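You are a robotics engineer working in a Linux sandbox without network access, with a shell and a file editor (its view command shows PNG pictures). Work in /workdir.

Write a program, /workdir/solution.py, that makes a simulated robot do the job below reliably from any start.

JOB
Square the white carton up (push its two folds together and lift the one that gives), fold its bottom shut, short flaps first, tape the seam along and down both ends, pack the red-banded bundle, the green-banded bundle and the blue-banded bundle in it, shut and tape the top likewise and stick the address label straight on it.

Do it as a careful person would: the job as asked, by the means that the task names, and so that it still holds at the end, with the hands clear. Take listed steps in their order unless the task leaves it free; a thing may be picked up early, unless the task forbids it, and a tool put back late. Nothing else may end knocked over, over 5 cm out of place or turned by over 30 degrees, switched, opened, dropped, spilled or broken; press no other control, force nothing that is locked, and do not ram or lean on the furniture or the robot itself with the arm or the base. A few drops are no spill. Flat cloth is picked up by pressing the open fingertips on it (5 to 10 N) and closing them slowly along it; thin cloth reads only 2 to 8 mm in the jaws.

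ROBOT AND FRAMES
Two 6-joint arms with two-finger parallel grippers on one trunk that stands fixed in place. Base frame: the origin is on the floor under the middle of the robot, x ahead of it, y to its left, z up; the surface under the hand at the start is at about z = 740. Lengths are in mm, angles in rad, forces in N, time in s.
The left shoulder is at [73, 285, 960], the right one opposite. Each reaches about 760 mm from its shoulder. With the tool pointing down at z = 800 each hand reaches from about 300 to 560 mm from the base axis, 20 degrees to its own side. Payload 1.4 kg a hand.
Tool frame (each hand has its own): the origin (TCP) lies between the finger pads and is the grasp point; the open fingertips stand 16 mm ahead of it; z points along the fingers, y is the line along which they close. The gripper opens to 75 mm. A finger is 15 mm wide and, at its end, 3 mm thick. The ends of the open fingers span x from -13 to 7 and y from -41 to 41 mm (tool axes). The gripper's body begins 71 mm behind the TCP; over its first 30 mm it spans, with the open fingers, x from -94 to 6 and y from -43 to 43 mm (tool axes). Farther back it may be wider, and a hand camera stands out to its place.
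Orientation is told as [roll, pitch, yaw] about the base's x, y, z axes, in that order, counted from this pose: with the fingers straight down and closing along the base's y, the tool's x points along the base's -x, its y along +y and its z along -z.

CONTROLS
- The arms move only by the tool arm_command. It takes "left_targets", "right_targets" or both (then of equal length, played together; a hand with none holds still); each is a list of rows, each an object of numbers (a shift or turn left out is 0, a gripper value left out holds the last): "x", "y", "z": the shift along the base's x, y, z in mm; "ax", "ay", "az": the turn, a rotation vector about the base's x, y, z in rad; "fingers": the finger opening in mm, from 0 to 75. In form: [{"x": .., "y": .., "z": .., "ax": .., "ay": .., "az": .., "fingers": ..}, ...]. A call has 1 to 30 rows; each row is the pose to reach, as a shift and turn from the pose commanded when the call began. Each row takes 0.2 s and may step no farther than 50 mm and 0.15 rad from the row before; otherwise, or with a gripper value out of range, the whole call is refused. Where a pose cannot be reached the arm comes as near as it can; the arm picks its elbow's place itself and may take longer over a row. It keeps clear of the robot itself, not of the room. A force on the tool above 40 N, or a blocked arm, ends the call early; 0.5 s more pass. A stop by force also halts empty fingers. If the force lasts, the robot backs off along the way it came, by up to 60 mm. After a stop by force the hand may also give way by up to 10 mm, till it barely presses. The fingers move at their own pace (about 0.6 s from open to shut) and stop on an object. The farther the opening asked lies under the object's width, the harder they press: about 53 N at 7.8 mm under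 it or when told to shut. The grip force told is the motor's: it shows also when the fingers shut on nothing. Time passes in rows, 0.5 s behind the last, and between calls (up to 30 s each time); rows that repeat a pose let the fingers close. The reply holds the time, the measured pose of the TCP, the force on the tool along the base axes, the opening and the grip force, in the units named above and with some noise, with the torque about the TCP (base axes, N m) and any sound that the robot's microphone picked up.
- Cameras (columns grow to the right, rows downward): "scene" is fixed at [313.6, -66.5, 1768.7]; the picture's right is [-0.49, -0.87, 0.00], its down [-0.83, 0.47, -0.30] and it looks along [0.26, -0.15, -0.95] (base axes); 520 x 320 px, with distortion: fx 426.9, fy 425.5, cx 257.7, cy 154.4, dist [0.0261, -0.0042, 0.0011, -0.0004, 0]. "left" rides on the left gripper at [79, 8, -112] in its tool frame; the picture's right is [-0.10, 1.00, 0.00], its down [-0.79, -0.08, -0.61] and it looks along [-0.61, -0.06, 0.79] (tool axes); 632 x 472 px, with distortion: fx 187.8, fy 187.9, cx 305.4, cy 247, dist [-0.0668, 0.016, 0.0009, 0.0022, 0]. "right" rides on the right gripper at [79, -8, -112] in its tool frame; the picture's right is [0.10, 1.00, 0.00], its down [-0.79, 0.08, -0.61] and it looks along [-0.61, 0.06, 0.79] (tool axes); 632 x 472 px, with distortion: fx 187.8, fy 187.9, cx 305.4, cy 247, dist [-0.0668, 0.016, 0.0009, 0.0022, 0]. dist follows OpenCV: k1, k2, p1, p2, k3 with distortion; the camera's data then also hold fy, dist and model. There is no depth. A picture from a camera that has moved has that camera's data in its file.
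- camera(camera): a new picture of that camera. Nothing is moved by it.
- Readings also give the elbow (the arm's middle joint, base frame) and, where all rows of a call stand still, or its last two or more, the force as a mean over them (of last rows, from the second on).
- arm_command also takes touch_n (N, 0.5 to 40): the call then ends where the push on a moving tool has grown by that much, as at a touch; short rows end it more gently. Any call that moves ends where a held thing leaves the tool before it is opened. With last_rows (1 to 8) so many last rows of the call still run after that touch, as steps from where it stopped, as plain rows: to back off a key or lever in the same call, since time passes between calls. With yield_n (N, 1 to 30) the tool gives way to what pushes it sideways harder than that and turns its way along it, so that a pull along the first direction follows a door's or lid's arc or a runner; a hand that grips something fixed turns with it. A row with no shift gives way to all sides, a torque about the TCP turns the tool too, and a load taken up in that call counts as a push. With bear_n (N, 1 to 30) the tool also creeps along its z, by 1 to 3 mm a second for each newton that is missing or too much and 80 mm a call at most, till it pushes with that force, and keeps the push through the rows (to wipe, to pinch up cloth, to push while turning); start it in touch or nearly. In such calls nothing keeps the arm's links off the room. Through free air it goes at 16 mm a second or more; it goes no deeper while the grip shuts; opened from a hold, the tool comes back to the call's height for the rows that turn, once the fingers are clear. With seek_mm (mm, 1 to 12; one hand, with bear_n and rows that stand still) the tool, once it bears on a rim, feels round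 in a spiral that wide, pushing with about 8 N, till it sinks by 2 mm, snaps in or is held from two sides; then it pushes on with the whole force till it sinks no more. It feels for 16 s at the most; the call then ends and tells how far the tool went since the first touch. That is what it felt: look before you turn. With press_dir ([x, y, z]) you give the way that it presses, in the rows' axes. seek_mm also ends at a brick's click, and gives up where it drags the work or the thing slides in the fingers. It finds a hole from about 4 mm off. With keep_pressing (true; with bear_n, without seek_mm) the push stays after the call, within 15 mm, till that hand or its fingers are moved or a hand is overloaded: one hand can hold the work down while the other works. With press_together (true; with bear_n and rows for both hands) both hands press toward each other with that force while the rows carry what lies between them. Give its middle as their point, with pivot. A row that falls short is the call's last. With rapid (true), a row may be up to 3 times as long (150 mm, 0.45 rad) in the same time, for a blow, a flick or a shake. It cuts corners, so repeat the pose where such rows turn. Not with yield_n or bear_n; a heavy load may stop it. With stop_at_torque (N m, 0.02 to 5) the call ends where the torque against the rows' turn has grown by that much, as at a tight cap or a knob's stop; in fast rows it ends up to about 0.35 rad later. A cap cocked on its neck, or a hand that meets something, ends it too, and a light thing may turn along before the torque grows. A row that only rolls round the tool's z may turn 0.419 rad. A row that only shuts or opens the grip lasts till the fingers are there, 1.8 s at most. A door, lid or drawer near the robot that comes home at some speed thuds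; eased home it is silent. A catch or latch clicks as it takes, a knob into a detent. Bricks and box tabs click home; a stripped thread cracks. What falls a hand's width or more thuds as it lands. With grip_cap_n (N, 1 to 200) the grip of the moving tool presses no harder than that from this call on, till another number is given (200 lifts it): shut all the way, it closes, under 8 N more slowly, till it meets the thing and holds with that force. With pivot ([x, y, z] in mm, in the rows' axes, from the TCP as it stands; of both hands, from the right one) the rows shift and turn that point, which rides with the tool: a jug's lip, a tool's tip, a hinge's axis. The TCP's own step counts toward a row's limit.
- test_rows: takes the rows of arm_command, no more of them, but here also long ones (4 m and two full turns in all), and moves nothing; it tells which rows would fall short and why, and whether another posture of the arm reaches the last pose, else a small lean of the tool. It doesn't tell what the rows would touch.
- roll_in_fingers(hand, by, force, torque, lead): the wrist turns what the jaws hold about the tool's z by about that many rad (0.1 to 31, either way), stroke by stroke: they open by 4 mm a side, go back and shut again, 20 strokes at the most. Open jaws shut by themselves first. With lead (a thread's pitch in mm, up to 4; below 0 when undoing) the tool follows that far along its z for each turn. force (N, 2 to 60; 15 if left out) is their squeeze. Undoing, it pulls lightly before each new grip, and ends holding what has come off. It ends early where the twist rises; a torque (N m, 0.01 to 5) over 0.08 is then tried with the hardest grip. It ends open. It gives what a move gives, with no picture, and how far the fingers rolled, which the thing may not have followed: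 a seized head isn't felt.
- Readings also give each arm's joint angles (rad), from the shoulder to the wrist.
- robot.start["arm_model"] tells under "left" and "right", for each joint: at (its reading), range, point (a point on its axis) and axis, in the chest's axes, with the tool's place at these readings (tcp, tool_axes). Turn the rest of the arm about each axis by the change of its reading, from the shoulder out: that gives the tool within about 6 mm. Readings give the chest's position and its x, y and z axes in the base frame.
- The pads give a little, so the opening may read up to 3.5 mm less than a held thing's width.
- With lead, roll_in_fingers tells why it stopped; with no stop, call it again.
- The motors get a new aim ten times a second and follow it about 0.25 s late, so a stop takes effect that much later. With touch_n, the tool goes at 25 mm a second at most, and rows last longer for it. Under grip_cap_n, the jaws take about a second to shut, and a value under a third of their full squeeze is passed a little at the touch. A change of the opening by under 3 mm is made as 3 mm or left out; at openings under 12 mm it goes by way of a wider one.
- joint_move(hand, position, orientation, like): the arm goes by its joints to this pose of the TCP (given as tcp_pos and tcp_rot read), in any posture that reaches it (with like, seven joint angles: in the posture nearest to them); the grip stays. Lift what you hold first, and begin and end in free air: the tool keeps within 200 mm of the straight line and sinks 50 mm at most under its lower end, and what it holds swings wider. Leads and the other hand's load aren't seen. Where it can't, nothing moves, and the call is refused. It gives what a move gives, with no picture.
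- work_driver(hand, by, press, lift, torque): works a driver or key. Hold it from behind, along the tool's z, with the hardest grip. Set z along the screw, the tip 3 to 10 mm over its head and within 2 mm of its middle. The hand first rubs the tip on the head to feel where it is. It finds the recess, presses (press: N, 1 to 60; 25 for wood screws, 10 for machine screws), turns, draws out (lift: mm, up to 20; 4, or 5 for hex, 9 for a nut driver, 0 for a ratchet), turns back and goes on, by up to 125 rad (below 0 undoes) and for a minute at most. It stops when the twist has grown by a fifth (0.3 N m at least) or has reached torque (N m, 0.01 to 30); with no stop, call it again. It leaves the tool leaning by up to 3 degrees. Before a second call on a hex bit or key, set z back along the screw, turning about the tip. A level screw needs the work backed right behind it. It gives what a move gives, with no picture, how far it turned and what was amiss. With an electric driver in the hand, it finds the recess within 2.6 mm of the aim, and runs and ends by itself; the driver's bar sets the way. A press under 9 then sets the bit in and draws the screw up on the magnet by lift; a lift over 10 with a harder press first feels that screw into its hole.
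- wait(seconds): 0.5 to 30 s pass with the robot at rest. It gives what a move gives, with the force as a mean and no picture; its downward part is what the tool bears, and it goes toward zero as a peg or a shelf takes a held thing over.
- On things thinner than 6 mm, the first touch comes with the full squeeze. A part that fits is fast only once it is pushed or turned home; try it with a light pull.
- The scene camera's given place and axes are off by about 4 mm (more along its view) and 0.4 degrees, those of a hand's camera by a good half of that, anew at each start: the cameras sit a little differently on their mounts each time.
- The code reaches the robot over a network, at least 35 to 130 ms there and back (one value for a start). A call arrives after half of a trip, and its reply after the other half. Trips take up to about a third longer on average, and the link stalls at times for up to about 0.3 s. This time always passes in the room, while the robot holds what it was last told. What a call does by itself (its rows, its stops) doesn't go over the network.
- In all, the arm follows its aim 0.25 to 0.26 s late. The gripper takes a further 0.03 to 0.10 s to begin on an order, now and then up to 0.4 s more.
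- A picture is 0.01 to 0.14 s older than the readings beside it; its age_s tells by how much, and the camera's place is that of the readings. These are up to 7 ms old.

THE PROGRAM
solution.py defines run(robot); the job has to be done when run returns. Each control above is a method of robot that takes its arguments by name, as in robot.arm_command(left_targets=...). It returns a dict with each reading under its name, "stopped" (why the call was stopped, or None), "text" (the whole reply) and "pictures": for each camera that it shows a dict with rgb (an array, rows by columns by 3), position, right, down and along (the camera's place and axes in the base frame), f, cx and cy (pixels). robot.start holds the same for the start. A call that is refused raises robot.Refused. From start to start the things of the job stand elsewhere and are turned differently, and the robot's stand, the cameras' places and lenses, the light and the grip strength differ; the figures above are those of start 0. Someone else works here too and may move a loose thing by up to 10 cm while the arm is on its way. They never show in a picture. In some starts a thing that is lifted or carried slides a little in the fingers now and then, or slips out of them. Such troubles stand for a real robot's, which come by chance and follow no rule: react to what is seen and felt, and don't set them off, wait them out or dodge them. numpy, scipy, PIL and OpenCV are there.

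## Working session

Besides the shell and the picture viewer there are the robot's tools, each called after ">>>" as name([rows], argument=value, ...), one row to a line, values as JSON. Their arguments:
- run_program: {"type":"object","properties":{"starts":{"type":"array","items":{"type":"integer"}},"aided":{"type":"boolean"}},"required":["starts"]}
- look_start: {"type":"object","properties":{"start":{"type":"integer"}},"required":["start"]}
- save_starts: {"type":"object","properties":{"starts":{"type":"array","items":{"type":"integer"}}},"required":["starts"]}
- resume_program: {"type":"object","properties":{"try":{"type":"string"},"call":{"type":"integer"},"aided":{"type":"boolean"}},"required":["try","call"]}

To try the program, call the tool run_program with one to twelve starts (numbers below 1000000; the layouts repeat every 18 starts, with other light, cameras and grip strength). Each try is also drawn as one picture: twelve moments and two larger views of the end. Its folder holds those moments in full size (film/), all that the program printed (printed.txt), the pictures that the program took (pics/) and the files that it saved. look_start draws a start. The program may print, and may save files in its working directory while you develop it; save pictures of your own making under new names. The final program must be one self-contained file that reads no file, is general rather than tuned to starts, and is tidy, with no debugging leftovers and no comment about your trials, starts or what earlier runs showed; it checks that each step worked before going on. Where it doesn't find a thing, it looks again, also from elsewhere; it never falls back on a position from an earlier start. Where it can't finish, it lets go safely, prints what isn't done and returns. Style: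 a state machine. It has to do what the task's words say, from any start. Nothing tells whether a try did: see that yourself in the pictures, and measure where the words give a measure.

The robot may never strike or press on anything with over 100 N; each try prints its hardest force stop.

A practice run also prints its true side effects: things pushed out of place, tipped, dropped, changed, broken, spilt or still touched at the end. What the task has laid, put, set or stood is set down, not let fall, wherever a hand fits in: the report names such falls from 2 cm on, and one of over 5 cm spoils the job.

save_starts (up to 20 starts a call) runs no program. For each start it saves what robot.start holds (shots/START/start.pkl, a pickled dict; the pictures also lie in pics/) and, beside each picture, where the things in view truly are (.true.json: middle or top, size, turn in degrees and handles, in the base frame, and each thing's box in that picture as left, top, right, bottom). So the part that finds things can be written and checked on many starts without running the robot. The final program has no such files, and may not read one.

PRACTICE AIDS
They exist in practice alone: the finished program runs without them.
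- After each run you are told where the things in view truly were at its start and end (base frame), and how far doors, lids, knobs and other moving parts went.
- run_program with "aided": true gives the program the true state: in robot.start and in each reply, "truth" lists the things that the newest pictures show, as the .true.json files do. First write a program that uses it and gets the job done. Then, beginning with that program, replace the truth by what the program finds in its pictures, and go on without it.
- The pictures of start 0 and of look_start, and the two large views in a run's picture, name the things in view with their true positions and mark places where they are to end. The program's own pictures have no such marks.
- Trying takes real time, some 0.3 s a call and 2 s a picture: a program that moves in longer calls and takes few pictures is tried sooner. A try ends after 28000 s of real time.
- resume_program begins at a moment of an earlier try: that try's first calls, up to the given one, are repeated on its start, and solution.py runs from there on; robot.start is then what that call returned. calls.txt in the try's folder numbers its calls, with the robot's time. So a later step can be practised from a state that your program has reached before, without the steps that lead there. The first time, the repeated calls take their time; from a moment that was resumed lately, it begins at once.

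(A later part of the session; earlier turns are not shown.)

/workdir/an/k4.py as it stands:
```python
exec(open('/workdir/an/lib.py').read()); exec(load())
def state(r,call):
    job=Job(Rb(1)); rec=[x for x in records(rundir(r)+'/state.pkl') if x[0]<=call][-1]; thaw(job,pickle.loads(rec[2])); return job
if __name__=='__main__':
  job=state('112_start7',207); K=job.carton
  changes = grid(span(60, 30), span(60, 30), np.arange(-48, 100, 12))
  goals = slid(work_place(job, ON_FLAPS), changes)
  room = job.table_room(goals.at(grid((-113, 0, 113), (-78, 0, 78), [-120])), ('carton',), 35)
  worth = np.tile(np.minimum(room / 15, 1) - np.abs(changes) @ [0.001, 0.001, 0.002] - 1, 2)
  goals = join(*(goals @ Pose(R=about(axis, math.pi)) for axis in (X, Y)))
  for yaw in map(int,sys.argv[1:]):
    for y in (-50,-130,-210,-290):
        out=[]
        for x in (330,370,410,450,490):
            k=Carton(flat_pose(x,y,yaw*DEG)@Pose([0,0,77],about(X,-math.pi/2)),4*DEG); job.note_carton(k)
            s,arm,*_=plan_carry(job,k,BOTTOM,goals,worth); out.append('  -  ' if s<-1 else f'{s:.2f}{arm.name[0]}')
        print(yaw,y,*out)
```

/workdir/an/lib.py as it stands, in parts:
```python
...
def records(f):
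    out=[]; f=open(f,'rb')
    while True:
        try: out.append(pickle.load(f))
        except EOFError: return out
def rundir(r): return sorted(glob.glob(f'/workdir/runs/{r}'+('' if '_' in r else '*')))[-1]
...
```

```bash
cd /workdir && cat f.sh t.sh && ./f.sh 118 150 14
```

```text
#!/bin/bash
# f.sh RUN [width]: the failures and stops of each try of a run
for d in $(ls -d /workdir/runs/$1* | sort -V); do echo "== $(basename $d) $(grep -o 'real=[0-9]*' $d/printed.txt | tail -1)"; grep -E "FAIL|STOP|SHORT|LEAN|NEAR|HEARD|Not done|straight|packed," $d/printed.txt | sed "s,  *, ,g; s/ FAIL / /; s/Failed //; s/ at: / @/" | cut -c1-${2:-130} | head -${3:-8}; done
#!/bin/bash
# t.sh RUN a b [width]: the printed lines between two calls
awk -v a=$2 -v b=$3 '{ if (match($0,/\[[0-9]+\]|^(STOP|SHORT|NEAR|LEAN|HEARD|  FAIL) [0-9]+/)) { s=substr($0,RSTART,RLENGTH); gsub(/[^0-9]/,"",s); c=s+0 } if (c>=a && c<=b) print }' /workdir/runs/$1/printed.txt | grep -v '^ *$' | grep -v sight_carton | sed 's/  */ /g; s/the commanded pose is now the measured one//; s/stopped in //' | cut -c1-${4:-150}
== 118_start128 real=1705
 92 the green-banded bundle was not gripped @shelve:1691 < bring_on:1677 < to_shelf:1624 < move_bundle:1611
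STOP 379 stopped in row 9 (right hand): the arm was blocked; the commanded pose is now the measured one
STOP 384 stopped in row 6 (right hand): the arm was blocked; the commanded pose is now the measured one
STOP 388 stopped in row 5 (right hand): the arm was blocked; the commanded pose is now the measured one
STOP 394 stopped in row 4 (right hand): the arm was blocked; the commanded pose is now the measured one
 397 Stopped a move was cut short: stopped in row 4 (right hand): the arm was blocked; the commanded pose is now the measured one @tape:2563 < roll:25
STOP 398 stopped in row 1 (right hand): the arm was blocked; the commanded pose is now the measured one
 420 the tape does not keep the flaps shut @check_tape:2600
STOP 615 stopped in row 7 (right hand): the held thing left the tool; the commanded pose is now the measured one
 618 something has slipped from the right hand @tape:2561 < travel:666 < run_along:683 < play:474
 631 the tape does not run down the right end @check_tape:2611
== 118_start130 real=1824
STOP 297 stopped in row 5 (right hand): the arm was blocked (arm near the robot's body); the commanded pose is now the measured one
HEARD 367 snap
STOP 520 stopped in row 3 (left hand): the arm was blocked (hand on something outside); the commanded pose is now the measured one
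 522 Stopped a move was cut short: stopped in row 3 (left hand): the arm was blocked (hand on something outside); the commanded pose is now the measur
NEAR 552 left wall 0
LEAN 633 right up to 6 N forearm 
LEAN 634 right up to 5 N forearm 
LEAN 636 right up to 5 N forearm 
LEAN 637 right up to 5 N forearm 
LEAN 638 right up to 5 N forearm 
LEAN 639 right up to 5 N forearm 
LEAN 640 right up to 5 N forearm 
LEAN 641 right up to 6 N forearm 
LEAN 642 right up to 8 N forearm 
== 118_start131 real=1578
 85 the green-banded bundle is not where it was @shelve:1691 < bring_on:1677 < to_shelf:1624 < move_bundle:1611
 170 the carton's flap was not gripped @stand_up:2042 < carry_carton:1961 < pinch_flap:1955
 364 the tape gun is not where it was @take_gun:2402 < move_gun:2385 < free_gun:2370 < draw_gun:2361
 455 the tape gun is not where it was @take_gun:2402 < move_gun:2385 < free_gun:2370 < draw_gun:2361
 540 the tape gun is not where it was @take_gun:2402 < move_gun:2385 < free_gun:2370 < draw_gun:2361
== 118_start132 real=2078
 87 the green-banded bundle is not where it was @shelve:1691 < bring_on:1677 < to_shelf:1624 < move_bundle:1611
STOP 467 stopped in row 1 (left hand): the arm was blocked (hand on something outside); the commanded pose is now the measured one
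 472 the carton gives way under the gun @tape:2587 < roll_steadied:2553 < roll:2545
HEARD 475 snap
 515 the hands cannot turn the carton over here @turn_over:2725 < roll_carton:2697
 767 the tape gun is lost @take_gun:2393 < find_gun:2288
 783 the tape gun is lost @take_gun:2393 < find_gun:2288
== 118_start134 real=1420
 71 the red-banded bundle is not where it was @shelve:1691 < bring_on:1677 < to_shelf:1624 < move_bundle:1611
NEAR 393 right wall 2
NEAR 394 right wall -2
NEAR 395 right wall -6
NEAR 396 right wall -5
STOP 404 stopped in row 5 (left hand): the arm was blocked (hand on something outside); the commanded pose is now the measured one
STOP 410 stopped in row 3 (left hand): the arm was blocked (hand on something outside); the commanded pose is now the measured one
STOP 414 stopped in row 16 (left hand): the arm was blocked (hand on something outside); the commanded pose is now the measured one
 419 the carton gives way under the gun @tape:2587 < roll_steadied:2553 < roll:2545
STOP 422 stopped in row 4 (right hand): the force on the tool changed by as much as was asked; the commanded pose now lies on the row's line, as far a
HEARD 422 snap
 471 the carton has slipped from between the hands @turn_over:2725 < roll_carton:2698 < carry_between:2681
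 474 no free way for the left arm @review_carton:2731 < rest:1256 < travel:663 < way:656
 476 no free way for the left arm @review_carton:2731 < rest:1256 < travel:663 < way:656
== 118_start135 real=1893
HEARD 381 snap
STOP 584 stopped in row 2 (left hand): the arm was blocked (hand on something outside); the commanded pose is now the measured one
 587 Stopped a move was cut short: stopped in row 2 (left hand): the arm was blocked (hand on something outside); the commanded pose is now the measur
LEAN 610 right up to 5 N forearm 
LEAN 614 right up to 4 N forearm 
LEAN 615 right up to 4 N forearm 
LEAN 616 right up to 4 N forearm 
STOP 698 stopped in row 1 (left hand): the arm was blocked (hand on something outside); the commanded pose is now the measured one
HEARD 703 rip, snap, rip
 703 the carton gives way under the gun @tape:2587 < roll_steadied:2553 < roll:2545
STOP 706 stopped in row 1 (right hand): the force on the tool changed by as much as was asked; the commanded pose now lies on the row's line, as far a
HEARD 712 snap
 735 the tape gun is lost @return_gun:2416 < find_gun:2288
 753 the tape gun is lost @return_gun:2416 < find_gun:2288
== 118_start136 real=2291
HEARD 381 snap
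 637 the carton gives way under the gun @tape:2567 < roll:2545
STOP 648 stopped in row 1 (right hand): the force on the tool passed its limit at 40 N (the readings are from after the stop); the commanded pose is n
 663 the tape does not run down the right end @check_tape:2611
HEARD 757 rip, snap, rip
HEARD 763 snap
The carton is packed, taped and labelled.
== 118_start138 real=1509
STOP 104 stopped in row 26 (right hand): the arm was blocked (hand on something outside); the commanded pose is now the measured one
 106 Stopped a move was cut short: stopped in row 26 (right hand): the arm was blocked (hand on something outside); the commanded pose is now the meas
 111 the red-banded bundle is not where it was @shelve:1691 < bring_on:1677 < draw_nearer:1665 < draw_along:1474
 116 the red-banded bundle is not where it was @shelve:1691 < bring_on:1677 < to_shelf:1624 < move_bundle:1611
STOP 326 stopped in row 9 (right hand): the arm was blocked (arm near the robot's body); the commanded pose is now the measured one
HEARD 393 snap
 579 a flap does not give @fold_long:2211 < bear:2133
STOP 626 stopped in row 7 (left hand): the arm was blocked (hand on something outside); the commanded pose is now the measured one
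 629 Stopped a move was cut short: stopped in row 7 (left hand): the arm was blocked (hand on something outside); the commanded pose is now the measur
== 118_start139 real=2076
 88 the green-banded bundle is not where it was @shelve:1691 < bring_on:1677 < to_shelf:1624 < move_bundle:1611
HEARD 393 snap
HEARD 751 rip, snap, rip
HEARD 757 snap
STOP 764 stopped in row 2 (right hand): the force on the tool passed its limit at 40 N (the readings are from after the stop); the commanded pose is n
 766 Stopped a move was cut short: stopped in row 2 (right hand): the force on the tool passed its limit at 40 N (the readings are from after the stop
STOP 776 stopped in row 1 (right hand): the force on the tool passed its limit at 40 N (the readings are from after the stop); the commanded pose is n
The carton is packed, taped and labelled.
== 118_start140 real=1406
NEAR 100 right wall -14
NEAR 102 right wall -15
HEARD 389 snap
 444 the carton has slipped from between the hands @turn_over:2725 < roll_carton:2698 < carry_between:2681
 447 no free way for the right arm @review_carton:2732 < look_from:1312 < travel:663 < way:656
 449 no free way for the right arm @review_carton:2732 < look_from:1312 < travel:663 < way:656
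 451 no free way for the right arm @review_carton:2732 < look_from:1312 < travel:663 < way:656
 453 no free way for the right arm @review_carton:2732 < look_from:1312 < travel:663 < way:656
== 118_start141 real=1929
STOP 107 stopped in row 6 (right hand): the held thing left the tool; the commanded pose is now the measured one
 109 something has slipped from the right hand @shelve:1691 < bring_on:1677 < to_shelf:1624 < move_bundle:1612
HEARD 382 snap
NEAR 417 left wall -1
HEARD 654 rip, snap, rip
HEARD 660 snap
The carton is packed, taped and labelled.
== 118_start142 real=2151
HEARD 398 snap
LEAN 617 right up to 4 N forearm 
LEAN 618 right up to 6 N forearm 
LEAN 619 right up to 6 N forearm 
HEARD 712 rip, snap, rip
HEARD 718 snap
The carton is packed, taped and labelled.
```

```bash
cd /workdir && cat src/a_core.py | sed -n 130,353p
```

```text
def slid(pose, change):
    """A pose shifted along the base's x and y and turned about the upright (degrees); or an array of such."""
    change = np.asarray(change, float)
    return Pose(pose.p + change[..., :3] * [1, 1, 0], about(Z, change[..., 2] * DEG) @ pose.R)


def flat_pose(x, y, yaw, z=TABLE):
    return Pose([x, y, z], about(Z, yaw))


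def yaw_of(pose):
    return math.atan2(pose.R[1, 0], pose.R[0, 0])


class Block:
    """An oriented box that the arms keep clear of."""

    def __init__(self, pose, size):
        self.pose, self.half = pose, np.asarray(size, float) / 2

    def distance(self, points):
        d = np.abs(self.pose.local(points)) - self.half
        return norm(np.maximum(d, 0)) + np.minimum(d.max(-1), 0)

    def hides(self, eye, points):
        """Which of the points lie behind the block, seen from the eye."""
        origin, way = self.pose.local(eye), (points - eye) @ self.pose.R + 1e-9
        a, b = (-self.half - origin) / way, (self.half - origin) / way
        enter, leave = np.minimum(a, b).max(-1), np.maximum(a, b).min(-1)
        return (enter < leave) & (leave > 0) & (enter < 1 - 5 / norm(way))


def block(pose, low, high):
    low, high = np.array(low, float), np.array(high, float)
    return Block(pose @ Pose((low + high) / 2), high - low)


def solve(residual, x, prior, scale, rounds=5):
    """Robust least squares; prior holds each unknown's spread about zero. Gives them and their doubt."""
    x, prior = np.array(x, float), np.asarray(prior, float)
    for k in range(rounds):
        r = residual(x)
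        if k % 3 == 0:
            J = np.array([(residual(x + 0.01 * e) - r) / 0.01 for e in np.eye(len(x))]).T
        width = scale * max(1.0, 2.0 ** (rounds - 3 - k))
        weight = 1 / (width ** 2 + r ** 2)
        H = J.T @ (J * weight[:, None]) + np.diag(prior ** -2.0)
        x -= np.linalg.solve(H, J.T @ (weight * r) + x / prior ** 2)
    return x, np.sqrt(np.diag(np.linalg.inv(H)))


# ---------------------------------------------------------------- arm model

LOW = np.array([-2.583, -1.536, 0.035, -1.536, 0.035, -2.059])
HIGH = np.array([3.019, 2.059, 3.054, 1.536, 3.107, 2.059])
STIFFNESS = np.array([80, 80, 80, 10, 10, 10.0])               # N m per rad, of the joint servos
FLEX = np.array([0.08, 0.08, 0.03, 0.35, 0.35, 0.35]) * DEG    # rad per N m, unseen by the encoders
PLAY = np.array([0, 0, 0, 0.13, 0.13, 0]) * DEG
UPPER_ARM, FOREARM, ELBOW_BEND = 264.0, math.hypot(245, 60), math.atan2(60, 245)
WRIST_TO_TOOL = np.array([44.0, 0, 166.3])
LINK_RADII = (42, 42, 52, 48, 44, 40, 40, 42, 42, 33, 34)       # balls in the upper arm, the forearm and the wrist
LINKS = len(LINK_RADII)
TIP = np.array([0, 0, 16.0])
READ_UPRIGHT = np.diag([-1.0, 1.0, -1.0])
TILTS = turn(sorted((tilt for tilt in grid(*[span(18, 3) * DEG] * 3) if norm(tilt) < 20 * DEG), key=norm))


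def hand_balls(opening):
    """The gripper and its camera as balls (x, y, z, radius) in the tool frame."""
    balls = []
    for side in (1, -1):
        for z, xs, r in ((14, (-6, 4), 2), (5, (-13, -4, 4), 3), (-7, (-22, -9, 3), 4.5), (-21, (-32, -15, 1), 7),
                         (-37, (-46, -24, -2), 10), (-58, (-80, -55, -30, -5), 14)):
            balls += [(x, side * (opening / 2 + r), z, r) for x in xs]
        balls += [(x, side * 26, -86, 19) for x in (-77, -44, -11)]
    balls += [(x, 0, -86, 19) for x in (-77, -11)] + [(-44, 0, z, 35) for z in (-120, -155, -190)]
    balls += [(10, 0, -125, 14), (40, 0, -125, 14), (82, -9, -120, 24), (82, 9, -120, 24)]
    return np.array(balls, float)


class Arm:
    """One arm: its kinematics, what was last read from it, and how far these readings are off."""

    def __init__(self, name):
        self.name, self.side = name, 1 if name == 'left' else -1
        self.base = np.array([60.0, 300.0 * self.side, 960.0])
        self.tool_axes = np.array([[1.0, 0, 0], [0, 0, -self.side], [0, self.side, 0]])
        self.errors = np.zeros(15)      # joint zeros (deg), base shift (mm), camera mount (mm, deg)
        self.fingers = 75.0
        self.hold()
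        self.trim = np.zeros(6)
        self.q = self.angles = self.read = self.sent = self.aim = self.force = self.opening = self.mount = None

    def hold(self, grip=None, balls=(), weight=0.0):
        """Notes what the hand holds: the tool's pose in its frame, balls that fill it, and its weight."""
        self.load, self.held = np.reshape(balls, (-1, 4)).astype(float), 0.0 if grip is None else self.opening
        self.grasp, self.weight = grip, (0.0, TIP)
        if grip is not None:
            self.load[:, :3] = grip.local(self.load[:, :3])
            self.weight = (weight, grip.local(0 * X))

    def chain(self, q):
        """Tool pose, joint places and joint axes for joint angles (or an array of them)."""
        q = np.asarray(q, float)
        R0 = about(Z, -self.side * q[..., 0])
        R1, R2, R3 = (R0 @ about(Y, q[..., 1:k].sum(-1)) for k in (2, 3, 4))
        R4 = R3 @ about(-self.side * X, q[..., 4])
        R = R4 @ about(Y, q[..., 5]) @ self.tool_axes
        shoulder = self.base + 20 * R0[..., 0]
        elbow = shoulder + UPPER_ARM * R1[..., 2]
        wrist = elbow + R2 @ np.array([-60.0, 0, 245])
        cross = wrist + 74 * R3[..., 2]
        places = np.stack([shoulder - 20 * R0[..., 0], shoulder, elbow, wrist, cross, cross], -2)
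        ways = np.stack([-self.side * R0[..., 2], R0[..., 1], R0[..., 1], R0[..., 1],
                         -self.side * R3[..., 0], R4[..., 1]], -2)
        return Pose(cross + R @ WRIST_TO_TOOL, R), places, ways

    def tool(self, q):
        return self.chain(q)[0]

    @staticmethod
    def outreach(q):
        """How far the wrist's crossing lies in front of the arm's first axis; 0 for an elbow near straight."""
        upper, fore = q[..., 1], q[..., 1] + q[..., 2] - ELBOW_BEND
        out = 20 + UPPER_ARM * np.sin(upper) + FOREARM * np.sin(fore) + 74 * np.sin(q[..., 1:4].sum(-1))
        return out * (fore - upper > 0.2)

    def joints(self, pose):
        """Joint angles for a tool pose (or an array of them), and their least room to a limit."""
        d = pose.p - pose.R @ WRIST_TO_TOOL - self.base
        heading = np.arctan2(d[..., 1], d[..., 0])
        R = about(Z, -heading) @ pose.R
        q4 = np.arccos(np.clip(-self.side * R[..., 1, 2], -1, 1))
        pitch = np.arctan2(R[..., 0, 2], R[..., 2, 2])
        roll = about(-self.side * X, -q4) @ about(Y, -pitch) @ R @ self.tool_axes.T
        out = np.hypot(d[..., 0], d[..., 1]) - 20 - 74 * np.sin(pitch)
        up = d[..., 2] - 74 * np.cos(pitch)
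        c = (out ** 2 + up ** 2 - UPPER_ARM ** 2 - FOREARM ** 2) / (2 * UPPER_ARM * FOREARM)
        bend = np.arccos(np.clip(c, -1, 1))
        q1 = np.arctan2(out, up) - np.arctan2(FOREARM * np.sin(bend), UPPER_ARM + FOREARM * np.cos(bend))
        q2 = bend + ELBOW_BEND
        q = np.stack([-self.side * heading, q1, q2, wrap(pitch - q1 - q2), q4,
                      np.arctan2(roll[..., 0, 2], roll[..., 0, 0])], -1)
        room = np.minimum(np.minimum(q - LOW, HIGH - q).min(-1), 0.7 * (bend - 0.29) - 3 * np.maximum(c - 1, 0))
        return q, room

    def torques(self, q, force, point):
        """Joint torques (N m) that a force at a point of the tool gives."""
        tool, places, ways = self.chain(q)
        levers = tool.at(point)[..., None, :] - places
        return (ways * np.cross(levers, np.asarray(force)[..., None, :])).sum(-1) / 1000

    def reckoned(self, q, torque):
        """The force on the tool that the robot reckons from these joint torques."""
        tool, places, ways = self.chain(q)
        return np.linalg.lstsq(np.hstack([np.cross(ways, tool.p - places) / 1000, ways]), torque, rcond=None)[0][:3]

    def give(self, q, torque):
        """How far the command has to lie off the tool for these torques."""
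        return norm(self.tool(q + torque / STIFFNESS).p - self.tool(q).p)

    def sag(self, q, outside=0.0):
        """How far the links bend beyond the encoders, under their weight and outside torques."""
        tool, places, ways = self.chain(q)
        masses = ((1.24, (places[1] + places[2]) / 2), (0.85, (places[2] + places[3]) / 2),
                  (0.46, 0.3 * places[3] + 0.7 * places[4]), (0.35, tool.at([-44, 0, -160])),
                  (0.6, tool.at([-35, 0, -90])))
        torque = np.zeros(6) + outside
        for k, (mass, centre) in enumerate(masses):
            torque[:k + 2] += (ways * np.cross(centre - places, -9.81e-3 * mass * Z)).sum(-1)[:k + 2]
        return FLEX * torque + PLAY * np.tanh(torque / 0.05)

    def order(self, q, torque=0.0):
        """The joint command that holds the arm at q, carries its load and exerts these torques."""
        torque = torque + self.torques(q, self.weight[0] * Z, self.weight[1])
        return q - self.sag(q, -torque) + torque / STIFFNESS + self.trim

    def row(self, pose, fingers):
        """A row of arm_command that leads to a pose."""
        values = np.r_[pose.p - self.sent.p, turn_of(pose.R @ self.sent.R.T)]
        row = dict(zip(('x', 'y', 'z', 'ax', 'ay', 'az'), map(float, values)))
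        if fingers is not None:
            row['fingers'] = self.fingers = float(fingers)
        return row

    def bent(self):
        """The joints as read, with the bending that the present load gives."""
        strain = self.q - self.joints(self.sent)[0]
        strain -= np.clip(strain, -0.7 * DEG, 0.7 * DEG)
        return self.q + self.sag(self.q, strain * STIFFNESS)

    def true_pose(self, bent=None, errors=None):
        bent = self.bent() if bent is None else bent
        errors = self.errors if errors is None else errors
        return self.tool(bent + errors[:6] * DEG) + errors[6:9]

    def reach(self, pose):
        """The readings at which the tool truly stands at this pose, and their room to the limits."""
        q, room = self.joints(pose + -self.errors[6:9])
        q = q - self.errors[:6] * DEG
        return q, np.minimum(room, np.minimum(q - LOW, HIGH - q).min(-1))

    def attainable(self, pose, point=TIP):
        """A pose, tilted about a point of the tool as little as it takes to be within reach."""
        if self.reach(pose)[1] > -0.015:
            return pose
        poses = placed(pose.at(point), TILTS @ pose.R, point)
        fit = self.reach(poses)[1] > 0
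        if not fit.any():
            raise Failed(f'the {self.name} arm cannot reach {np.round(pose.p)}')
        return poses[fit.argmax()]

    def balls(self, q, opening=None, load=None, as_read=False):
        """Centres and radii of balls that fill the arm and its load, for readings q."""
        errors = self.errors * (not as_read)
        tool, places, ways = self.chain(np.asarray(q) + errors[:6] * DEG)
        hand = np.vstack([hand_balls(self.fingers if opening is None else opening),
                          self.load if load is None else load])
        links = [places[..., a, :] * (1 - t) + places[..., a + 1, :] * t
                 for a, t in ((1, 0.45), (1, 0.7), (1, 1), (2, 0.25), (2, 0.5), (2, 0.75), (3, 0.6))]
        links += [places[..., a, :] + self.side * far * ways[..., a, :] for a, far in ((3, 22), (3, -22), (4, 48), (4, 70))]
        centres = np.concatenate([np.stack(links, -2), tool.at(hand[:, :3])], -2) + errors[6:9]
        return centres, np.r_[LINK_RADII, hand[:, 3]]
```

```bash
cd /workdir && ./t.sh 118_start128 355 425 170; ls runs/118_start128; cat an/calls.py an/n4.py an/n7.py
```

```text
 [356] hold [-85.27 -24.76 -7.55] [-0.06 1.05 0.21] | [ 422. -173. 866.] yaw -95 th 92 L90 R90 F90 B90 | l-1,-0,-1 r2,-0,0
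 [358] hold [-83.74 -24.73 -6.63] [ 0.06 -0.06 -0.15] | [ 422. -173. 866.] yaw -95 th 92 L90 R90 F90 B90 | l-1,-0,-0 r-2,-1,1
[364] -> take_gun t=721 real=954
 locate 366 0.97 (-10 1 1.1) z-0
 locate 369 0.83 (-11 0 1.0) z4
 [377] hold [-80.37 -26.01 -5.05] [-0.07 0.18 -0.91] | [ 422. -173. 865.] yaw -95 th 92 L90 R90 F90 B90 | l-1,-0,-0 r2,2,-3
[377] -> tape t=0 real=975
STOP 379 row 9 (right hand): the arm was blocked; 
STOP 384 row 6 (right hand): the arm was blocked; 
STOP 388 row 5 (right hand): the arm was blocked; 
 [393] hold [-80.66 -25.56 -7.43] [ 0.04 -1.34 0.21] | [ 425. -174. 868.] yaw -95 th 92 L90 R90 F90 B90 | l2,1,0 r2,-1,3
STOP 394 row 4 (right hand): the arm was blocked; 
 FAIL 397 Stopped a move was cut short: row 4 (right hand): the arm was blocked;  at: tape:2563 < roll:2542 < follow:505
tape: a move was cut short: row 4 (right hand): the arm was blocked; 
STOP 398 row 1 (right hand): the arm was blocked; 
 [405] hold [-79.53 -25.84 -9.04] [ 0.11 -1.81 -0.13] | [ 427. -178. 866.] yaw -95 th 91 L89 R89 F78 B78 | l3,1,14 r3,1,3
[413] -> check_tape t=810 real=1085
 find_carton (-15 -3 1 y-0.1 s0 2 2 -1 38)
 FAIL 420 Failed the tape does not keep the flaps shut at: check_tape:2600
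check_tape: the tape does not keep the flaps shut
[423] -> review_flaps t=837 real=1120
 find_carton (-16 -4 1 y0.6 s-2 2 2 37 38)
calls.txt
film
film.png
log.pkl
pics
printed.txt
shots.pkl
solution.py
state.pkl
"""calls.py RUN_startN a b [hands]: the readings of some calls"""
import sys,pickle,re,numpy as np
np.set_printoptions(precision=0,suppress=True)
d='/workdir/runs/'+sys.argv[1]; f=open(d+'/log.pkl','rb'); L=[]
while True:
    try: L.append(pickle.load(f))
    except EOFError: break
m=re.findall(r'^BASE = (\d+)',open(d+'/solution.py').read(),re.M); base=int(m[-1]) if m else 0
for k in range(int(sys.argv[2]),int(sys.argv[3])+1):
    l=L[k-base]; s=f"{k} t{l.get('t',0):.1f}"
    for h in ('left','right'):
        if h[0] in (sys.argv[4] if len(sys.argv)>4 else 'lr') and h+'_tcp_pos' in l: s+=f" {h[0]}{np.array(l[h+'_tcp_pos'])} F{np.array(l[h+'_contact_force'])} o{l[h+'_opening']:.1f}"
    if len(sys.argv)>5: s+=' '+' '.join(f"{np.array(t['centre'])}{t.get('yaw',0):.0f}" for t in l.get('truth') or [] if sys.argv[5] in t['name'])
    print(re.sub(' +',' ',s).replace('. ',' ').replace('.]',']').replace('[ ','['))
__name__='x'; exec(open('/workdir/an/k4.py').read())
r,a,b,h=sys.argv[1],int(sys.argv[2]),int(sys.argv[3]),sys.argv[4]; name=sys.argv[5] if len(sys.argv)>5 else '@'
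job=state(r,a); L=records(rundir(r)+'/log.pkl'); arm=getattr(job,h)
for k in range(a,b+1):
    _note(job,L[k]); P=arm.true_pose(arm.q+arm.sag(arm.q))
    print(k,f"t{L[k].get('t',0):.1f}",'tip',np.round(P.at(TIP)),'z',np.round(P.R[:,2],2),'q',np.round(arm.q,2),'F',np.round(arm.force),'o%.0f'%arm.opening,*[f"{np.round(t['centre'])}{t.get('yaw',0):.0f}" for t in L[k].get('truth') or [] if name+'-' in t['name']])
__name__='x'; exec(open('/workdir/an/k4.py').read())
def first_states(tag,pat='11[24]*'):
    out={}
    for d in sorted(glob.glob('/workdir/runs/'+pat)):
        if not os.path.exists(d+'/state.pkl'): continue
        R=[x for x in records(d+'/state.pkl') if x[1]==tag]
        if R: out[int(d.split('start')[1])%18]=(os.path.basename(d),R[0][2])
    return dict(sorted(out.items()))
def job_of(s):
    job=Job(Rb(1)); TRUTH.clear(); thaw(job,pickle.loads(s)); job.visits=Counter(); return job
if sys.argv[0].endswith('n7.py'):
  rows, slants = grid((0, -20, 20, -32, 32), span(70, 10)), grid((0, -10, 10, -20, 20), (0, -11, 11, -22, 22))
  for n,(r,s) in first_states('shelve').items():
    job=job_of(s); out=[]
    for c,P in job.bundles.items():
        others={k:job.things.pop(k) for k in list(job.things) if k.startswith('bundle') and c not in k}
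        best=max(((bundle_worth(job,a,c,P),a) for a in job.arms),key=lambda o:o[0].max()); W,a=best; i,j=np.unravel_index(W.argmax(),W.shape)
        job.things|=others
        if W.max()<0.5: out.append(f"{c[0]}({P.p[0]:.0f},{P.p[1]:.0f},{(yaw_of(P)/DEG+90)%180-90:.0f}) wall{job.things['wall'].distance(P.at(FOOT)).min():.0f} {a.name[0]} {W.max():.2f} cost{GRIP_COSTS[i,j]:.2f} {rows[i%len(rows)]}{slants[j]}")
    print(n,r,*out)
```

```bash
cd /workdir && python3 an/n4.py 118_start128 377 398 right; sed -n 378,400p runs/118_start128/calls.txt | cut -c1-200; cat an/k4.py | head -50
```

```text
377 t0.0 tip [ 119. -549.  775.] z [-0.04  0.01 -1.  ] q [-1.49  0.2   2.42  0.43  1.63  1.93] F [-1. -2. -6.] o22
378 t746.2 tip [ 390. -454. 1007.] z [ 0.87 -0.4  -0.3 ] q [-0.55 -0.54  2.59 -0.27  1.47  0.42] F [ 0. -2. -3.] o22
379 t749.1 tip [ 406. -357. 1043.] z [ 0.99 -0.08 -0.07] q [-0.24 -0.72  2.72 -0.46  1.43 -0.04] F [-1.  0. -3.] o22
380 t749.9 tip [ 406. -357. 1043.] z [ 0.99 -0.08 -0.07] q [-0.24 -0.72  2.72 -0.46  1.43 -0.04] F [ 0.  0. -5.] o22
381 t750.7 tip [ 406. -357. 1044.] z [ 0.99 -0.08 -0.07] q [-0.24 -0.72  2.72 -0.46  1.42 -0.04] F [ 0. -0. -4.] o22
382 t753.3 tip [ 406. -357. 1044.] z [ 0.99 -0.08 -0.07] q [-0.24 -0.72  2.72 -0.46  1.42 -0.04] F [ 0. -1. -5.] o22
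383 t754.9 tip [ 408. -401. 1049.] z [ 0.97 -0.23 -0.09] q [-0.38 -0.65  2.65 -0.44  1.43  0.15] F [-3.  1. -6.] o22
384 t757.3 tip [ 405. -359. 1044.] z [ 0.99 -0.09 -0.07] q [-0.25 -0.72  2.72 -0.46  1.42 -0.04] F [-1. -0. -2.] o22
385 t758.2 tip [ 405. -359. 1044.] z [ 0.99 -0.09 -0.07] q [-0.25 -0.72  2.72 -0.46  1.42 -0.04] F [-1. -0. -3.] o22
386 t759.0 tip [ 406. -359. 1046.] z [ 0.99 -0.09 -0.06] q [-0.25 -0.72  2.72 -0.47  1.41 -0.04] F [ 0. -1. -4.] o22
387 t761.5 tip [ 406. -360. 1046.] z [ 0.99 -0.09 -0.06] q [-0.25 -0.72  2.72 -0.47  1.42 -0.04] F [ 0.  0. -4.] o22
388 t763.6 tip [ 393. -400. 1024.] z [ 0.96 -0.23 -0.17] q [-0.39 -0.69  2.69 -0.35  1.43  0.12] F [ 0. -1. -3.] o22
389 t764.5 tip [ 393. -400. 1024.] z [ 0.96 -0.23 -0.17] q [-0.39 -0.69  2.69 -0.35  1.43  0.12] F [-1.  0. -4.] o22
390 t765.2 tip [ 393. -399. 1024.] z [ 0.96 -0.23 -0.17] q [-0.39 -0.69  2.69 -0.35  1.44  0.12] F [ 1.  1. -5.] o22
391 t767.9 tip [ 393. -399. 1025.] z [ 0.96 -0.23 -0.17] q [-0.39 -0.69  2.69 -0.35  1.43  0.12] F [ 1.  1. -4.] o22
392 t771.0 tip [ 410. -360. 1084.] z [ 0.99 -0.08  0.07] q [-0.25 -0.73  2.7  -0.57  1.41 -0.05] F [ 1. -0. -7.] o22
393 t0.0 tip [ 410. -360. 1084.] z [ 0.99 -0.08  0.07] q [-0.25 -0.73  2.7  -0.57  1.41 -0.05] F [ 1. -0. -7.] o22
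394 t773.2 tip [ 409. -333. 1033.] z [ 0.99 -0.08 -0.09] q [-0.09 -0.71  2.74 -0.47  1.56 -0.05] F [-1.  0. -2.] o22
395 t774.0 tip [ 409. -333. 1033.] z [ 0.99 -0.08 -0.09] q [-0.1  -0.71  2.74 -0.47  1.56 -0.05] F [-1. -0. -4.] o22
396 t774.8 tip [ 409. -334. 1034.] z [ 0.99 -0.08 -0.09] q [-0.1  -0.71  2.74 -0.47  1.56 -0.06] F [-1.  1. -6.] o22
397 t777.4 tip [ 409. -334. 1034.] z [ 0.99 -0.08 -0.09] q [-0.1  -0.71  2.74 -0.47  1.57 -0.06] F [ 1.  1. -4.] o22
398 t778.7 tip [ 400. -333.  998.] z [ 0.97 -0.08 -0.21] q [-0.1  -0.7   2.76 -0.38  1.56 -0.05] F [ 0.  0. -4.] o22
378 746.2 s arm_command
379 749.1 s arm_command
380 749.9 s joint_move
381 750.7 s joint_move
382 753.3 s arm_command
383 754.9 s arm_command
384 757.3 s arm_command
385 758.2 s joint_move
386 759.0 s joint_move
387 761.5 s arm_command
388 763.6 s arm_command
389 764.5 s joint_move
390 765.2 s joint_move
391 767.9 s arm_command
392 771.0 s arm_command
393 771.1 s camera
394 773.2 s arm_command
395 774.0 s joint_move
396 774.8 s joint_move
397 777.4 s arm_command
398 778.7 s arm_command
399 779.5 s joint_move
400 780.3 s joint_move
exec(open('/workdir/an/lib.py').read()); exec(load())
def state(r,call):
    job=Job(Rb(1)); rec=[x for x in records(rundir(r)+'/state.pkl') if x[0]<=call][-1]; thaw(job,pickle.loads(rec[2])); return job
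if __name__=='__main__':
  job=state('112_start7',207); K=job.carton
  changes = grid(span(60, 30), span(60, 30), np.arange(-48, 100, 12))
  goals = slid(work_place(job, ON_FLAPS), changes)
  room = job.table_room(goals.at(grid((-113, 0, 113), (-78, 0, 78), [-120])), ('carton',), 35)
  worth = np.tile(np.minimum(room / 15, 1) - np.abs(changes) @ [0.001, 0.001, 0.002] - 1, 2)
  goals = join(*(goals @ Pose(R=about(axis, math.pi)) for axis in (X, Y)))
  for yaw in map(int,sys.argv[1:]):
    for y in (-50,-130,-210,-290):
        out=[]
        for x in (330,370,410,450,490):
            k=Carton(flat_pose(x,y,yaw*DEG)@Pose([0,0,77],about(X,-math.pi/2)),4*DEG); job.note_carton(k)
            s,arm,*_=plan_carry(job,k,BOTTOM,goals,worth); out.append('  -  ' if s<-1 else f'{s:.2f}{arm.name[0]}')
        print(yaw,y,*out)
```

```bash
cd /workdir && cat > an/r1.py <<'E'
__name__='x'; exec(open('/workdir/an/k4.py').read())
for r,ks in (('118_start128',(379,384,388,394,398)),('118_start130',(297,)),('118_start138',(326,104))):
    L=records(rundir(r)+'/log.pkl')
    for k in ks:
        l=L[k]; print(r,k,{a:(b if a!='text' else b[:330]) for a,b in l.items() if a in('text','right_joint angles','right_elbow','left_joint angles')}, [a for a in l if a not in ('t',) and not a.startswith(('left','right','chest'))])
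E
python3 an/r1.py; cat src/dbg.py | sed -n 1,157p
```

```text
118_start128 379 {'text': 't: 749.1\nleft_tcp_pos: [381.4, -141.6, 990.3]\nleft_tcp_rot: [-1.484, -0.053, -0.127]\nleft_contact_force: [-0.9, -0.2, 2.0]\nleft_moment: [0.09, -0.18, -0.06]\nleft_opening: 74.8\nleft_grasp_force: 0.2\nleft_joint angles: [0.634, 0.719, 0.0, 1.672, -0.644, 0.518, 1.363]\nleft_elbow: [215.9, 184.9, 1158.9]\nright_tcp_pos: [390.1, -357.8', 'left_joint angles': [0.634, 0.719, 0.0, 1.672, -0.644, 0.518, 1.363], 'right_joint angles': [-0.241, -0.716, 0.0, 2.716, -0.459, 1.422, -0.04], 'right_elbow': [-89.2, -263.0, 1159.0]} ['stopped', 'text', 'stops so far', 'stopped in row 9 (right hand)', 'truth']
118_start128 384 {'text': 't: 757.3\nleft_tcp_pos: [382.5, -144.7, 991.8]\nleft_tcp_rot: [-1.487, -0.054, -0.114]\nleft_contact_force: [0.3, 0.1, 2.1]\nleft_moment: [0.16, -0.21, 0.0]\nleft_opening: 74.8\nleft_grasp_force: 0.1\nleft_joint angles: [0.637, 0.721, 0.0, 1.67, -0.653, 0.534, 1.374]\nleft_elbow: [215.9, 183.9, 1158.1]\nright_tcp_pos: [389.2, -359.6, 107', 'left_joint angles': [0.637, 0.721, 0.0, 1.67, -0.653, 0.534, 1.374], 'right_joint angles': [-0.25, -0.719, 0.0, 2.717, -0.461, 1.419, -0.04], 'right_elbow': [-89.1, -262.1, 1159.2]} ['stopped', 'text', 'stops so far', 'stopped in row 6 (right hand)', 'truth']
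118_start128 388 {'text': 't: 763.6\nleft_tcp_pos: [382.9, -146.1, 992.6]\nleft_tcp_rot: [-1.487, -0.054, -0.103]\nleft_contact_force: [-1.3, -1.3, 2.3]\nleft_moment: [0.13, -0.22, -0.02]\nleft_opening: 74.8\nleft_grasp_force: 0.0\nleft_joint angles: [0.641, 0.719, 0.0, 1.67, -0.658, 0.548, 1.379]\nleft_elbow: [214.9, 183.9, 1159.0]\nright_tcp_pos: [379.8, -400.3,', 'left_joint angles': [0.641, 0.719, 0.0, 1.67, -0.658, 0.548, 1.379], 'right_joint angles': [-0.387, -0.691, 0.0, 2.686, -0.351, 1.433, 0.12], 'right_elbow': [-76.9, -244.1, 1162.9]} ['stopped', 'text', 'stops so far', 'stopped in row 5 (right hand)', 'truth']
118_start128 394 {'text': 't: 773.2\nleft_tcp_pos: [382.3, -147.5, 992.7]\nleft_tcp_rot: [-1.485, -0.053, -0.103]\nleft_contact_force: [-0.4, -0.7, 3.2]\nleft_moment: [0.18, -0.2, -0.03]\nleft_opening: 74.8\nleft_grasp_force: 0.1\nleft_joint angles: [0.644, 0.717, 0.0, 1.67, -0.653, 0.55, 1.377]\nleft_elbow: [214.9, 184.1, 1159.0]\nright_tcp_pos: [393.5, -333.0, 1', 'left_joint angles': [0.644, 0.717, 0.0, 1.67, -0.653, 0.55, 1.377], 'right_joint angles': [-0.096, -0.71, 0.0, 2.738, -0.475, 1.564, -0.052], 'right_elbow': [-90.9, -284.9, 1159.9]} ['stopped', 'text', 'stops so far', 'stopped in row 4 (right hand)', 'truth']
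118_start128 398 {'text': 't: 778.7\nleft_tcp_pos: [381.0, -147.7, 992.9]\nleft_tcp_rot: [-1.487, -0.056, -0.108]\nleft_contact_force: [-0.9, -0.1, 2.0]\nleft_moment: [0.16, -0.22, -0.01]\nleft_opening: 74.8\nleft_grasp_force: 0.1\nleft_joint angles: [0.646, 0.717, 0.0, 1.67, -0.656, 0.548, 1.377]\nleft_elbow: [215.0, 182.8, 1159.1]\nright_tcp_pos: [387.6, -333.1,', 'left_joint angles': [0.646, 0.717, 0.0, 1.67, -0.656, 0.548, 1.377], 'right_joint angles': [-0.099, -0.696, 0.0, 2.758, -0.382, 1.56, -0.049], 'right_elbow': [-89.0, -285.1, 1163.0]} ['stopped', 'text', 'stops so far', 'stopped in row 1 (right hand)', 'truth']
118_start130 297 {'text': 't: 581.7\nleft_tcp_pos: [357.8, -203.9, 985.1]\nleft_tcp_rot: [-1.469, -0.08, -0.138]\nleft_contact_force: [-1.2, 0.1, 3.0]\nleft_moment: [0.12, -0.2, -0.02]\nleft_opening: 74.6\nleft_grasp_force: 0.1\nleft_joint angles: [0.763, 0.801, 0.0, 1.531, -0.593, 0.641, 1.354]\nleft_elbow: [212.0, 154.8, 1144.1]\nright_tcp_pos: [150.4, -460.1, 8', 'left_joint angles': [0.763, 0.801, 0.0, 1.531, -0.593, 0.641, 1.354], 'right_joint angles': [-0.478, 0.218, 0.0, 2.302, 1.047, 2.025, -0.78], 'right_elbow': [128.0, -335.0, 1217.9]} ['stopped', 'text', 'stops so far', 'stopped in row 5 (right hand)', 'truth']
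118_start138 326 {'text': 't: 606.0\nleft_tcp_pos: [372.0, -161.3, 987.4]\nleft_tcp_rot: [-1.457, -0.084, -0.089]\nleft_contact_force: [-0.7, -0.7, 2.3]\nleft_moment: [0.19, -0.2, 0.01]\nleft_opening: 74.6\nleft_grasp_force: 0.0\nleft_joint angles: [0.684, 0.705, 0.0, 1.677, -0.614, 0.614, 1.323]\nleft_elbow: [207.9, 179.0, 1161.1]\nright_tcp_pos: [166.6, -449.0, ', 'left_joint angles': [0.684, 0.705, 0.0, 1.677, -0.614, 0.614, 1.323], 'right_joint angles': [-0.574, 0.204, 0.0, 2.182, 1.15, 1.778, -0.867], 'right_elbow': [122.0, -339.8, 1219.2]} ['stopped', 'text', 'stops so far', 'stopped in row 9 (right hand)', 'truth']
118_start138 104 {'text': 't: 198.9\nleft_tcp_pos: [319.4, 239.4, 1140.5]\nleft_tcp_rot: [0.075, -0.607, -0.274]\nleft_contact_force: [0.5, 0.0, -0.3]\nleft_moment: [0.01, 0.01, -0.01]\nleft_opening: 72.2\nleft_grasp_force: 0.1\nleft_joint angles: [0.278, -0.232, 0.0, 1.428, 1.339, 1.648, 0.002]\nleft_elbow: [21.0, 310.9, 1217.2]\nright_tcp_pos: [559.2, -54.3, 795', 'left_joint angles': [0.278, -0.232, 0.0, 1.428, 1.339, 1.648, 0.002], 'right_joint angles': [0.518, 0.791, 0.0, 1.747, -0.082, 1.517, -1.756], 'right_elbow': [239.8, -197.2, 1146.1]} ['stopped', 'text', 'stops so far', 'stopped in row 26 (right hand)', 'truth']


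import pickle, time, os, base64, zlib
np.set_printoptions(precision=2, suppress=True, linewidth=200)
TRUTH, BASE, STATE, DRY = {}, 0, None, 'DRY' in os.environ
def keep(name, what):
    with open(name, 'ab') as f: pickle.dump(what, f)
_note = Body.note
def note(self, reply):
    self.reply = reply; self.calls = getattr(self, 'calls', BASE - 1) + 1
    keep('log.pkl', {k: v for k, v in reply.items() if k not in ('pictures', 'arm_model')})
    for t in reply.get('truth') or []: TRUTH[t['name']] = t
    if reply.get('stopped'): print("STOP", self.calls, reply['stopped'][:150])
    for k in reply:
        if 'out of reach' in k: print("SHORT", self.calls, k[:5], reply[k])
    for l in reply.get('text', '').split('\n'):
        if 'leant' in l: print("LEAN", self.calls, l[4:9], l.split(',')[-1], l[10:18])
    if reply.get('heard', 'rip').replace('rip', '').strip(', '): print("HEARD", self.calls, reply['heard'])
    _note(self, reply)
    for a in self.arms if getattr(self, 'things', None) and self.left.q is not None and self.right.q is not None else ():
        c, r = a.balls(a.q, a.opening)
        for n in ('wall', 'leaflet', 'feeder head'):
            d = (self.things[n].distance(c) - r).min() if n in self.things else 99
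            if d < 2 and NEAR.get((a.name, n)) != round(d): print('NEAR', self.calls, a.name, n, round(d)); NEAR[a.name, n] = round(d)
    return reply
NEAR = {}
Body.note = note
def plain(o, top=False):
    if isinstance(o, Arm) and not top: return ('@arm', o.name)
    if isinstance(o, (Body, np.random.Generator, Shot)) and not top: return ('@body',)
    if callable(o): return ('@f', o.__name__)
    if type(o).__name__ in globals() and hasattr(o, '__dict__') and isinstance(globals()[type(o).__name__], type):
        return ('@', type(o).__name__, {k: plain(v) for k, v in o.__dict__.items() if k not in ('robot', 'reply', 'random', 'calls')})
    if isinstance(o, dict): return ('@d', [(plain(k), plain(v)) for k, v in o.items()])
    if isinstance(o, list): return [plain(v) for v in o]
    if isinstance(o, tuple): return ('@t', [plain(v) for v in o])
    return o
def unplain(o, b):
    if isinstance(o, list): return [unplain(v, b) for v in o]
    if not isinstance(o, tuple): return o
    if o[0] == '@arm': return getattr(b, o[1])
    if o[0] == '@body': return None
    if o[0] == '@f': return globals()[o[1]]
    if o[0] == '@t': return tuple(unplain(v, b) for v in o[1])
    if o[0] == '@d': return {unplain(k, b): unplain(v, b) for k, v in o[1]}
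    c = globals()[o[1]]; x = c.__new__(c); x.__dict__.update({k: unplain(v, b) for k, v in o[2].items()}); return x
def frozen(b): return dict(arms=[plain(a, True) for a in b.arms], job=plain(b, True), truth=dict(TRUTH))
def thaw(b, s):
    for a, d in zip(b.arms, s['arms']): a.__dict__.update(unplain(d, b).__dict__)
    b.__dict__.update(unplain(s['job'], b).__dict__); TRUTH.update({**s['truth'], **TRUTH})
def dump(b, tag=None): keep('state.pkl', (b.calls, tag, pickle.dumps(frozen(b))))
def restore(b):
    thaw(b, pickle.loads(zlib.decompress(base64.b64decode(STATE))))
    if DRY: b.robot.P = {a.name: (a.sent.p, a.sent.R) for a in b.arms}
_shot = Job.shot
def shot_(self, arm):
    s = _shot(self, arm); s.call = self.calls; s.truth = {t['name']: t for t in self.reply.get('truth') or []}
    pic = {k: v for k, v in self.reply['pictures'][arm.name].items() if k != 'rgb'}
    keep('shots.pkl', (self.calls, arm.name, pic, frozen(self), s.truth)); return s
Job.shot = shot_
def true_flat(T=None):
    T = T or TRUTH; lw, bw = T['white carton left wall'], T['white carton back wall']
    x = unit((np.array(bw['pivot']) - lw['pivot']) * [1, 1, 0]); c = np.array(bw['pivot']) - 185.3 * x
    return flat_pose(c[0], c[1], math.atan2(x[1], x[0]))
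def true_pose_of(name, T=None):
    t = (T or TRUTH)[name]; return flat_pose(*t['centre'][:2], t['yaw'] * DEG)
def off(A, B, turn_=360):
    return '(%.0f %.0f %.1f)' % (*(A.p - B.p)[:2], ((yaw_of(A) - yaw_of(B)) / DEG + turn_ / 2) % turn_ - turn_ / 2)
def why(b, arm, pose, **kw):
    q, room = arm.reach(pose); out = {'room': round(float(room), 2)}
    names = list(b.things) + ['arm']
    for n in names:
        c = float(b.clearance(arm, q, ignore=tuple(m for m in names if m != n), touching=True, **kw))
        base = float(b.clearance(arm, q, ignore=tuple(names), touching=True, **kw))
        if c < base - 1e-6 and c < 20: out[n] = round(c)
    out['base'] = round(base); print('why', arm.name, out, np.round(q, 2))
def true_box(T):
    """The carton as the truth has it, upright, or None"""
    K = Carton(Pose()); A, B = [], []
    th = [t['now'] if 'back' not in n else 180 - t['now'] for U in (T, TRUTH) for n, t in U.items() if 'wall' in n and 'now' in t]
    if not th: return None
    K.skew = (90 - th[0]) * DEG
    for side in SIDES:
        ts = {'front': 'back', 'back': 'front'}.get(side, side); t = T.get(f'white carton {ts} wall')
        if t: A.append(K.wall(side).at([0, 0, 1.5])); B.append(t['centre'])
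        for end, e in ((1, 'top'), (-1, 'bottom')):
            n = f'white carton {ts} {e} flap'; t = T.get(n) or TRUTH.get(n)
            if t: K.angles[side, end] = t['now'] * DEG
            if n in T: A.append(K.flap(side, end).at([0, 38.5, 1.5])); B.append(t['centre'])
    if len(A) < 3: return None
    A, B = np.array(A), np.array(B); R = Rotation.align_vectors(B - B.mean(0), A - A.mean(0))[0].as_matrix()
    K.pose = Pose(B.mean(0) - R @ A.mean(0), R); fit_ = np.abs(K.pose.at(A) - B).max()
    if abs(R[2, 2]) > 0.7: K = K.righted()
    K.fit = fit_; K.n = len(A); return K
def box_text(K):
    if K is None: return 'no box'
    P = K.pose; fl = ' '.join(f"{s[0].upper()}{a / DEG:.0f}" for (s, e), a in K.angles.items() if e > 0) + ''.join(f" {s[0]}{a / DEG:.0f}" for (s, e), a in K.angles.items() if e < 0 and 3 < abs(a / DEG) < 86)
    return f"{np.round(P.p)} yaw {yaw_of(P) / DEG:.0f} {'' if P.R[2, 2] > 0.9995 else np.round(P.R[2], 2)} th {90 - K.skew / DEG:.0f} {fl}" + (f" fit {K.fit:.0f}" if getattr(K, 'fit', 0) > 4 else '')
def kdiff(K, T):
    if T is None: return '?'
    d = K.pose.p - T.pose.p
    return f"({d[0]:.0f} {d[1]:.0f} {d[2]:.0f} y{wrap(yaw_of(K.pose) - yaw_of(T.pose)) / DEG:.1f} s{(K.skew - T.skew) / DEG:.0f} " + ' '.join(f'{(K.angles[s, 1] - T.angles[s, 1]) / DEG:.0f}' for s in SIDES) + ')'
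def now(b): return {t['name']: t for t in b.reply.get('truth') or []}
def show_box(b, tag=''): print(f"[{b.calls}] {tag} {box_text(true_box(now(b)))}")
def brief(b, arm, F=None, point=TIP):
    F = F or Pose(); p = arm.true_pose()
    print(f"   {arm.name[0]} {np.round(F.local(p.at(point)))} off{np.round((p.at(point) - arm.aim.pose.at(point)) @ F.R)} F{np.round(-arm.force @ F.R)}")
UNTIL = ()
def enter(job, state):
    dump(job, state.__name__); print(f'[{job.calls}] ->', state.__name__, f"t={job.reply.get('t', 0):.0f} real={time.time() - T0:.0f}")
    if state.__name__ in UNTIL: raise Halt()
    try: return state(job)
    except Exception as e:
        import traceback; print('  FAIL', job.calls, type(e).__name__, e, 'at:', ' < '.join(f'{t.name}:{t.lineno}' for t in traceback.extract_tb(__import__('sys').exc_info()[2])[1:5]))
        FAILS.append(state)
        if len(FAILS) > MOST_FAILS: raise Halt()
        raise
class Halt(BaseException): pass
FAILS, MOST_FAILS = [], 0
T0 = time.time()
def resumed(robot):
    job = Job(robot)
    if STATE: restore(job)
    for a in job.arms: a.__dict__.setdefault('held', 0.0)
    job.__dict__.setdefault('packed', []); job.visits = Counter()
    if getattr(job, 'gun_hold', None): job.right.grasp, job.taken = job.gun_hold, 'gun'
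    if 'label feeder' in job.things: job.forget('label'); job.note_label(job.label)
    return job
def traced(name, text):
    f = globals()[name]
    def g(*a, **k):
        r = f(*a, **k); print('  ', name, text(r, *a, **k)); return r
    g.__name__ = name; globals()[name] = g
def bundle_off(c, P): return 'None' if not P else off(P, true_pose_of(c + '-banded bundle'), 180) if c + '-banded bundle' in TRUTH else '?'
if DRY:
    def locate_bundle(shots, colour, pose, reach, **k): return pose
    def locate(shots, outline, pose, *a, **k): return pose, 1.0
    def locate_carton(shot, carton, *a, **k): return carton, 1.0
    def locate_held(shot, outline, hold, doubt, arm=None): return hold + 0
    def locate_label(shots, pose, reach): return pose
    def fit_carton(shot, carton, *a, **k): return carton, 1.0
def trace(self, *tag):
    K = true_box(now(self)); R = (K or Carton(Pose())).pose.R
    print(f"   [{self.calls}]", *tag, '|', box_text(K), '|', *[a.name[0] + ','.join(f'{v:.0f}' for v in lag(a) @ R) for a in self.arms], *label_text(now(self), K))
def label_text(T, K):
    t = T.get('address label')
    if not t or not K or norm((np.array(t['centre']) - K.pose.p)[:2]) > 110: return []
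    return ['| label', np.round(K.lid.local(t['centre'])), round((t['yaw'] - yaw_of(K.pose) / DEG) % 180 - 90), t.get('tilt')]
Job.trace = trace
def run(robot):
    job = resumed(robot)
    try: main(job)
    except Halt: pass
    finally: dump(job, 'end'); print('end', job.calls); print(' ' * 2500)
if DRY:
    _tp = Arm.true_pose
    Arm.true_pose = lambda self, bent=None, errors=None: self.aim.pose if bent is None and self.aim else _tp(self, bent, errors)
```

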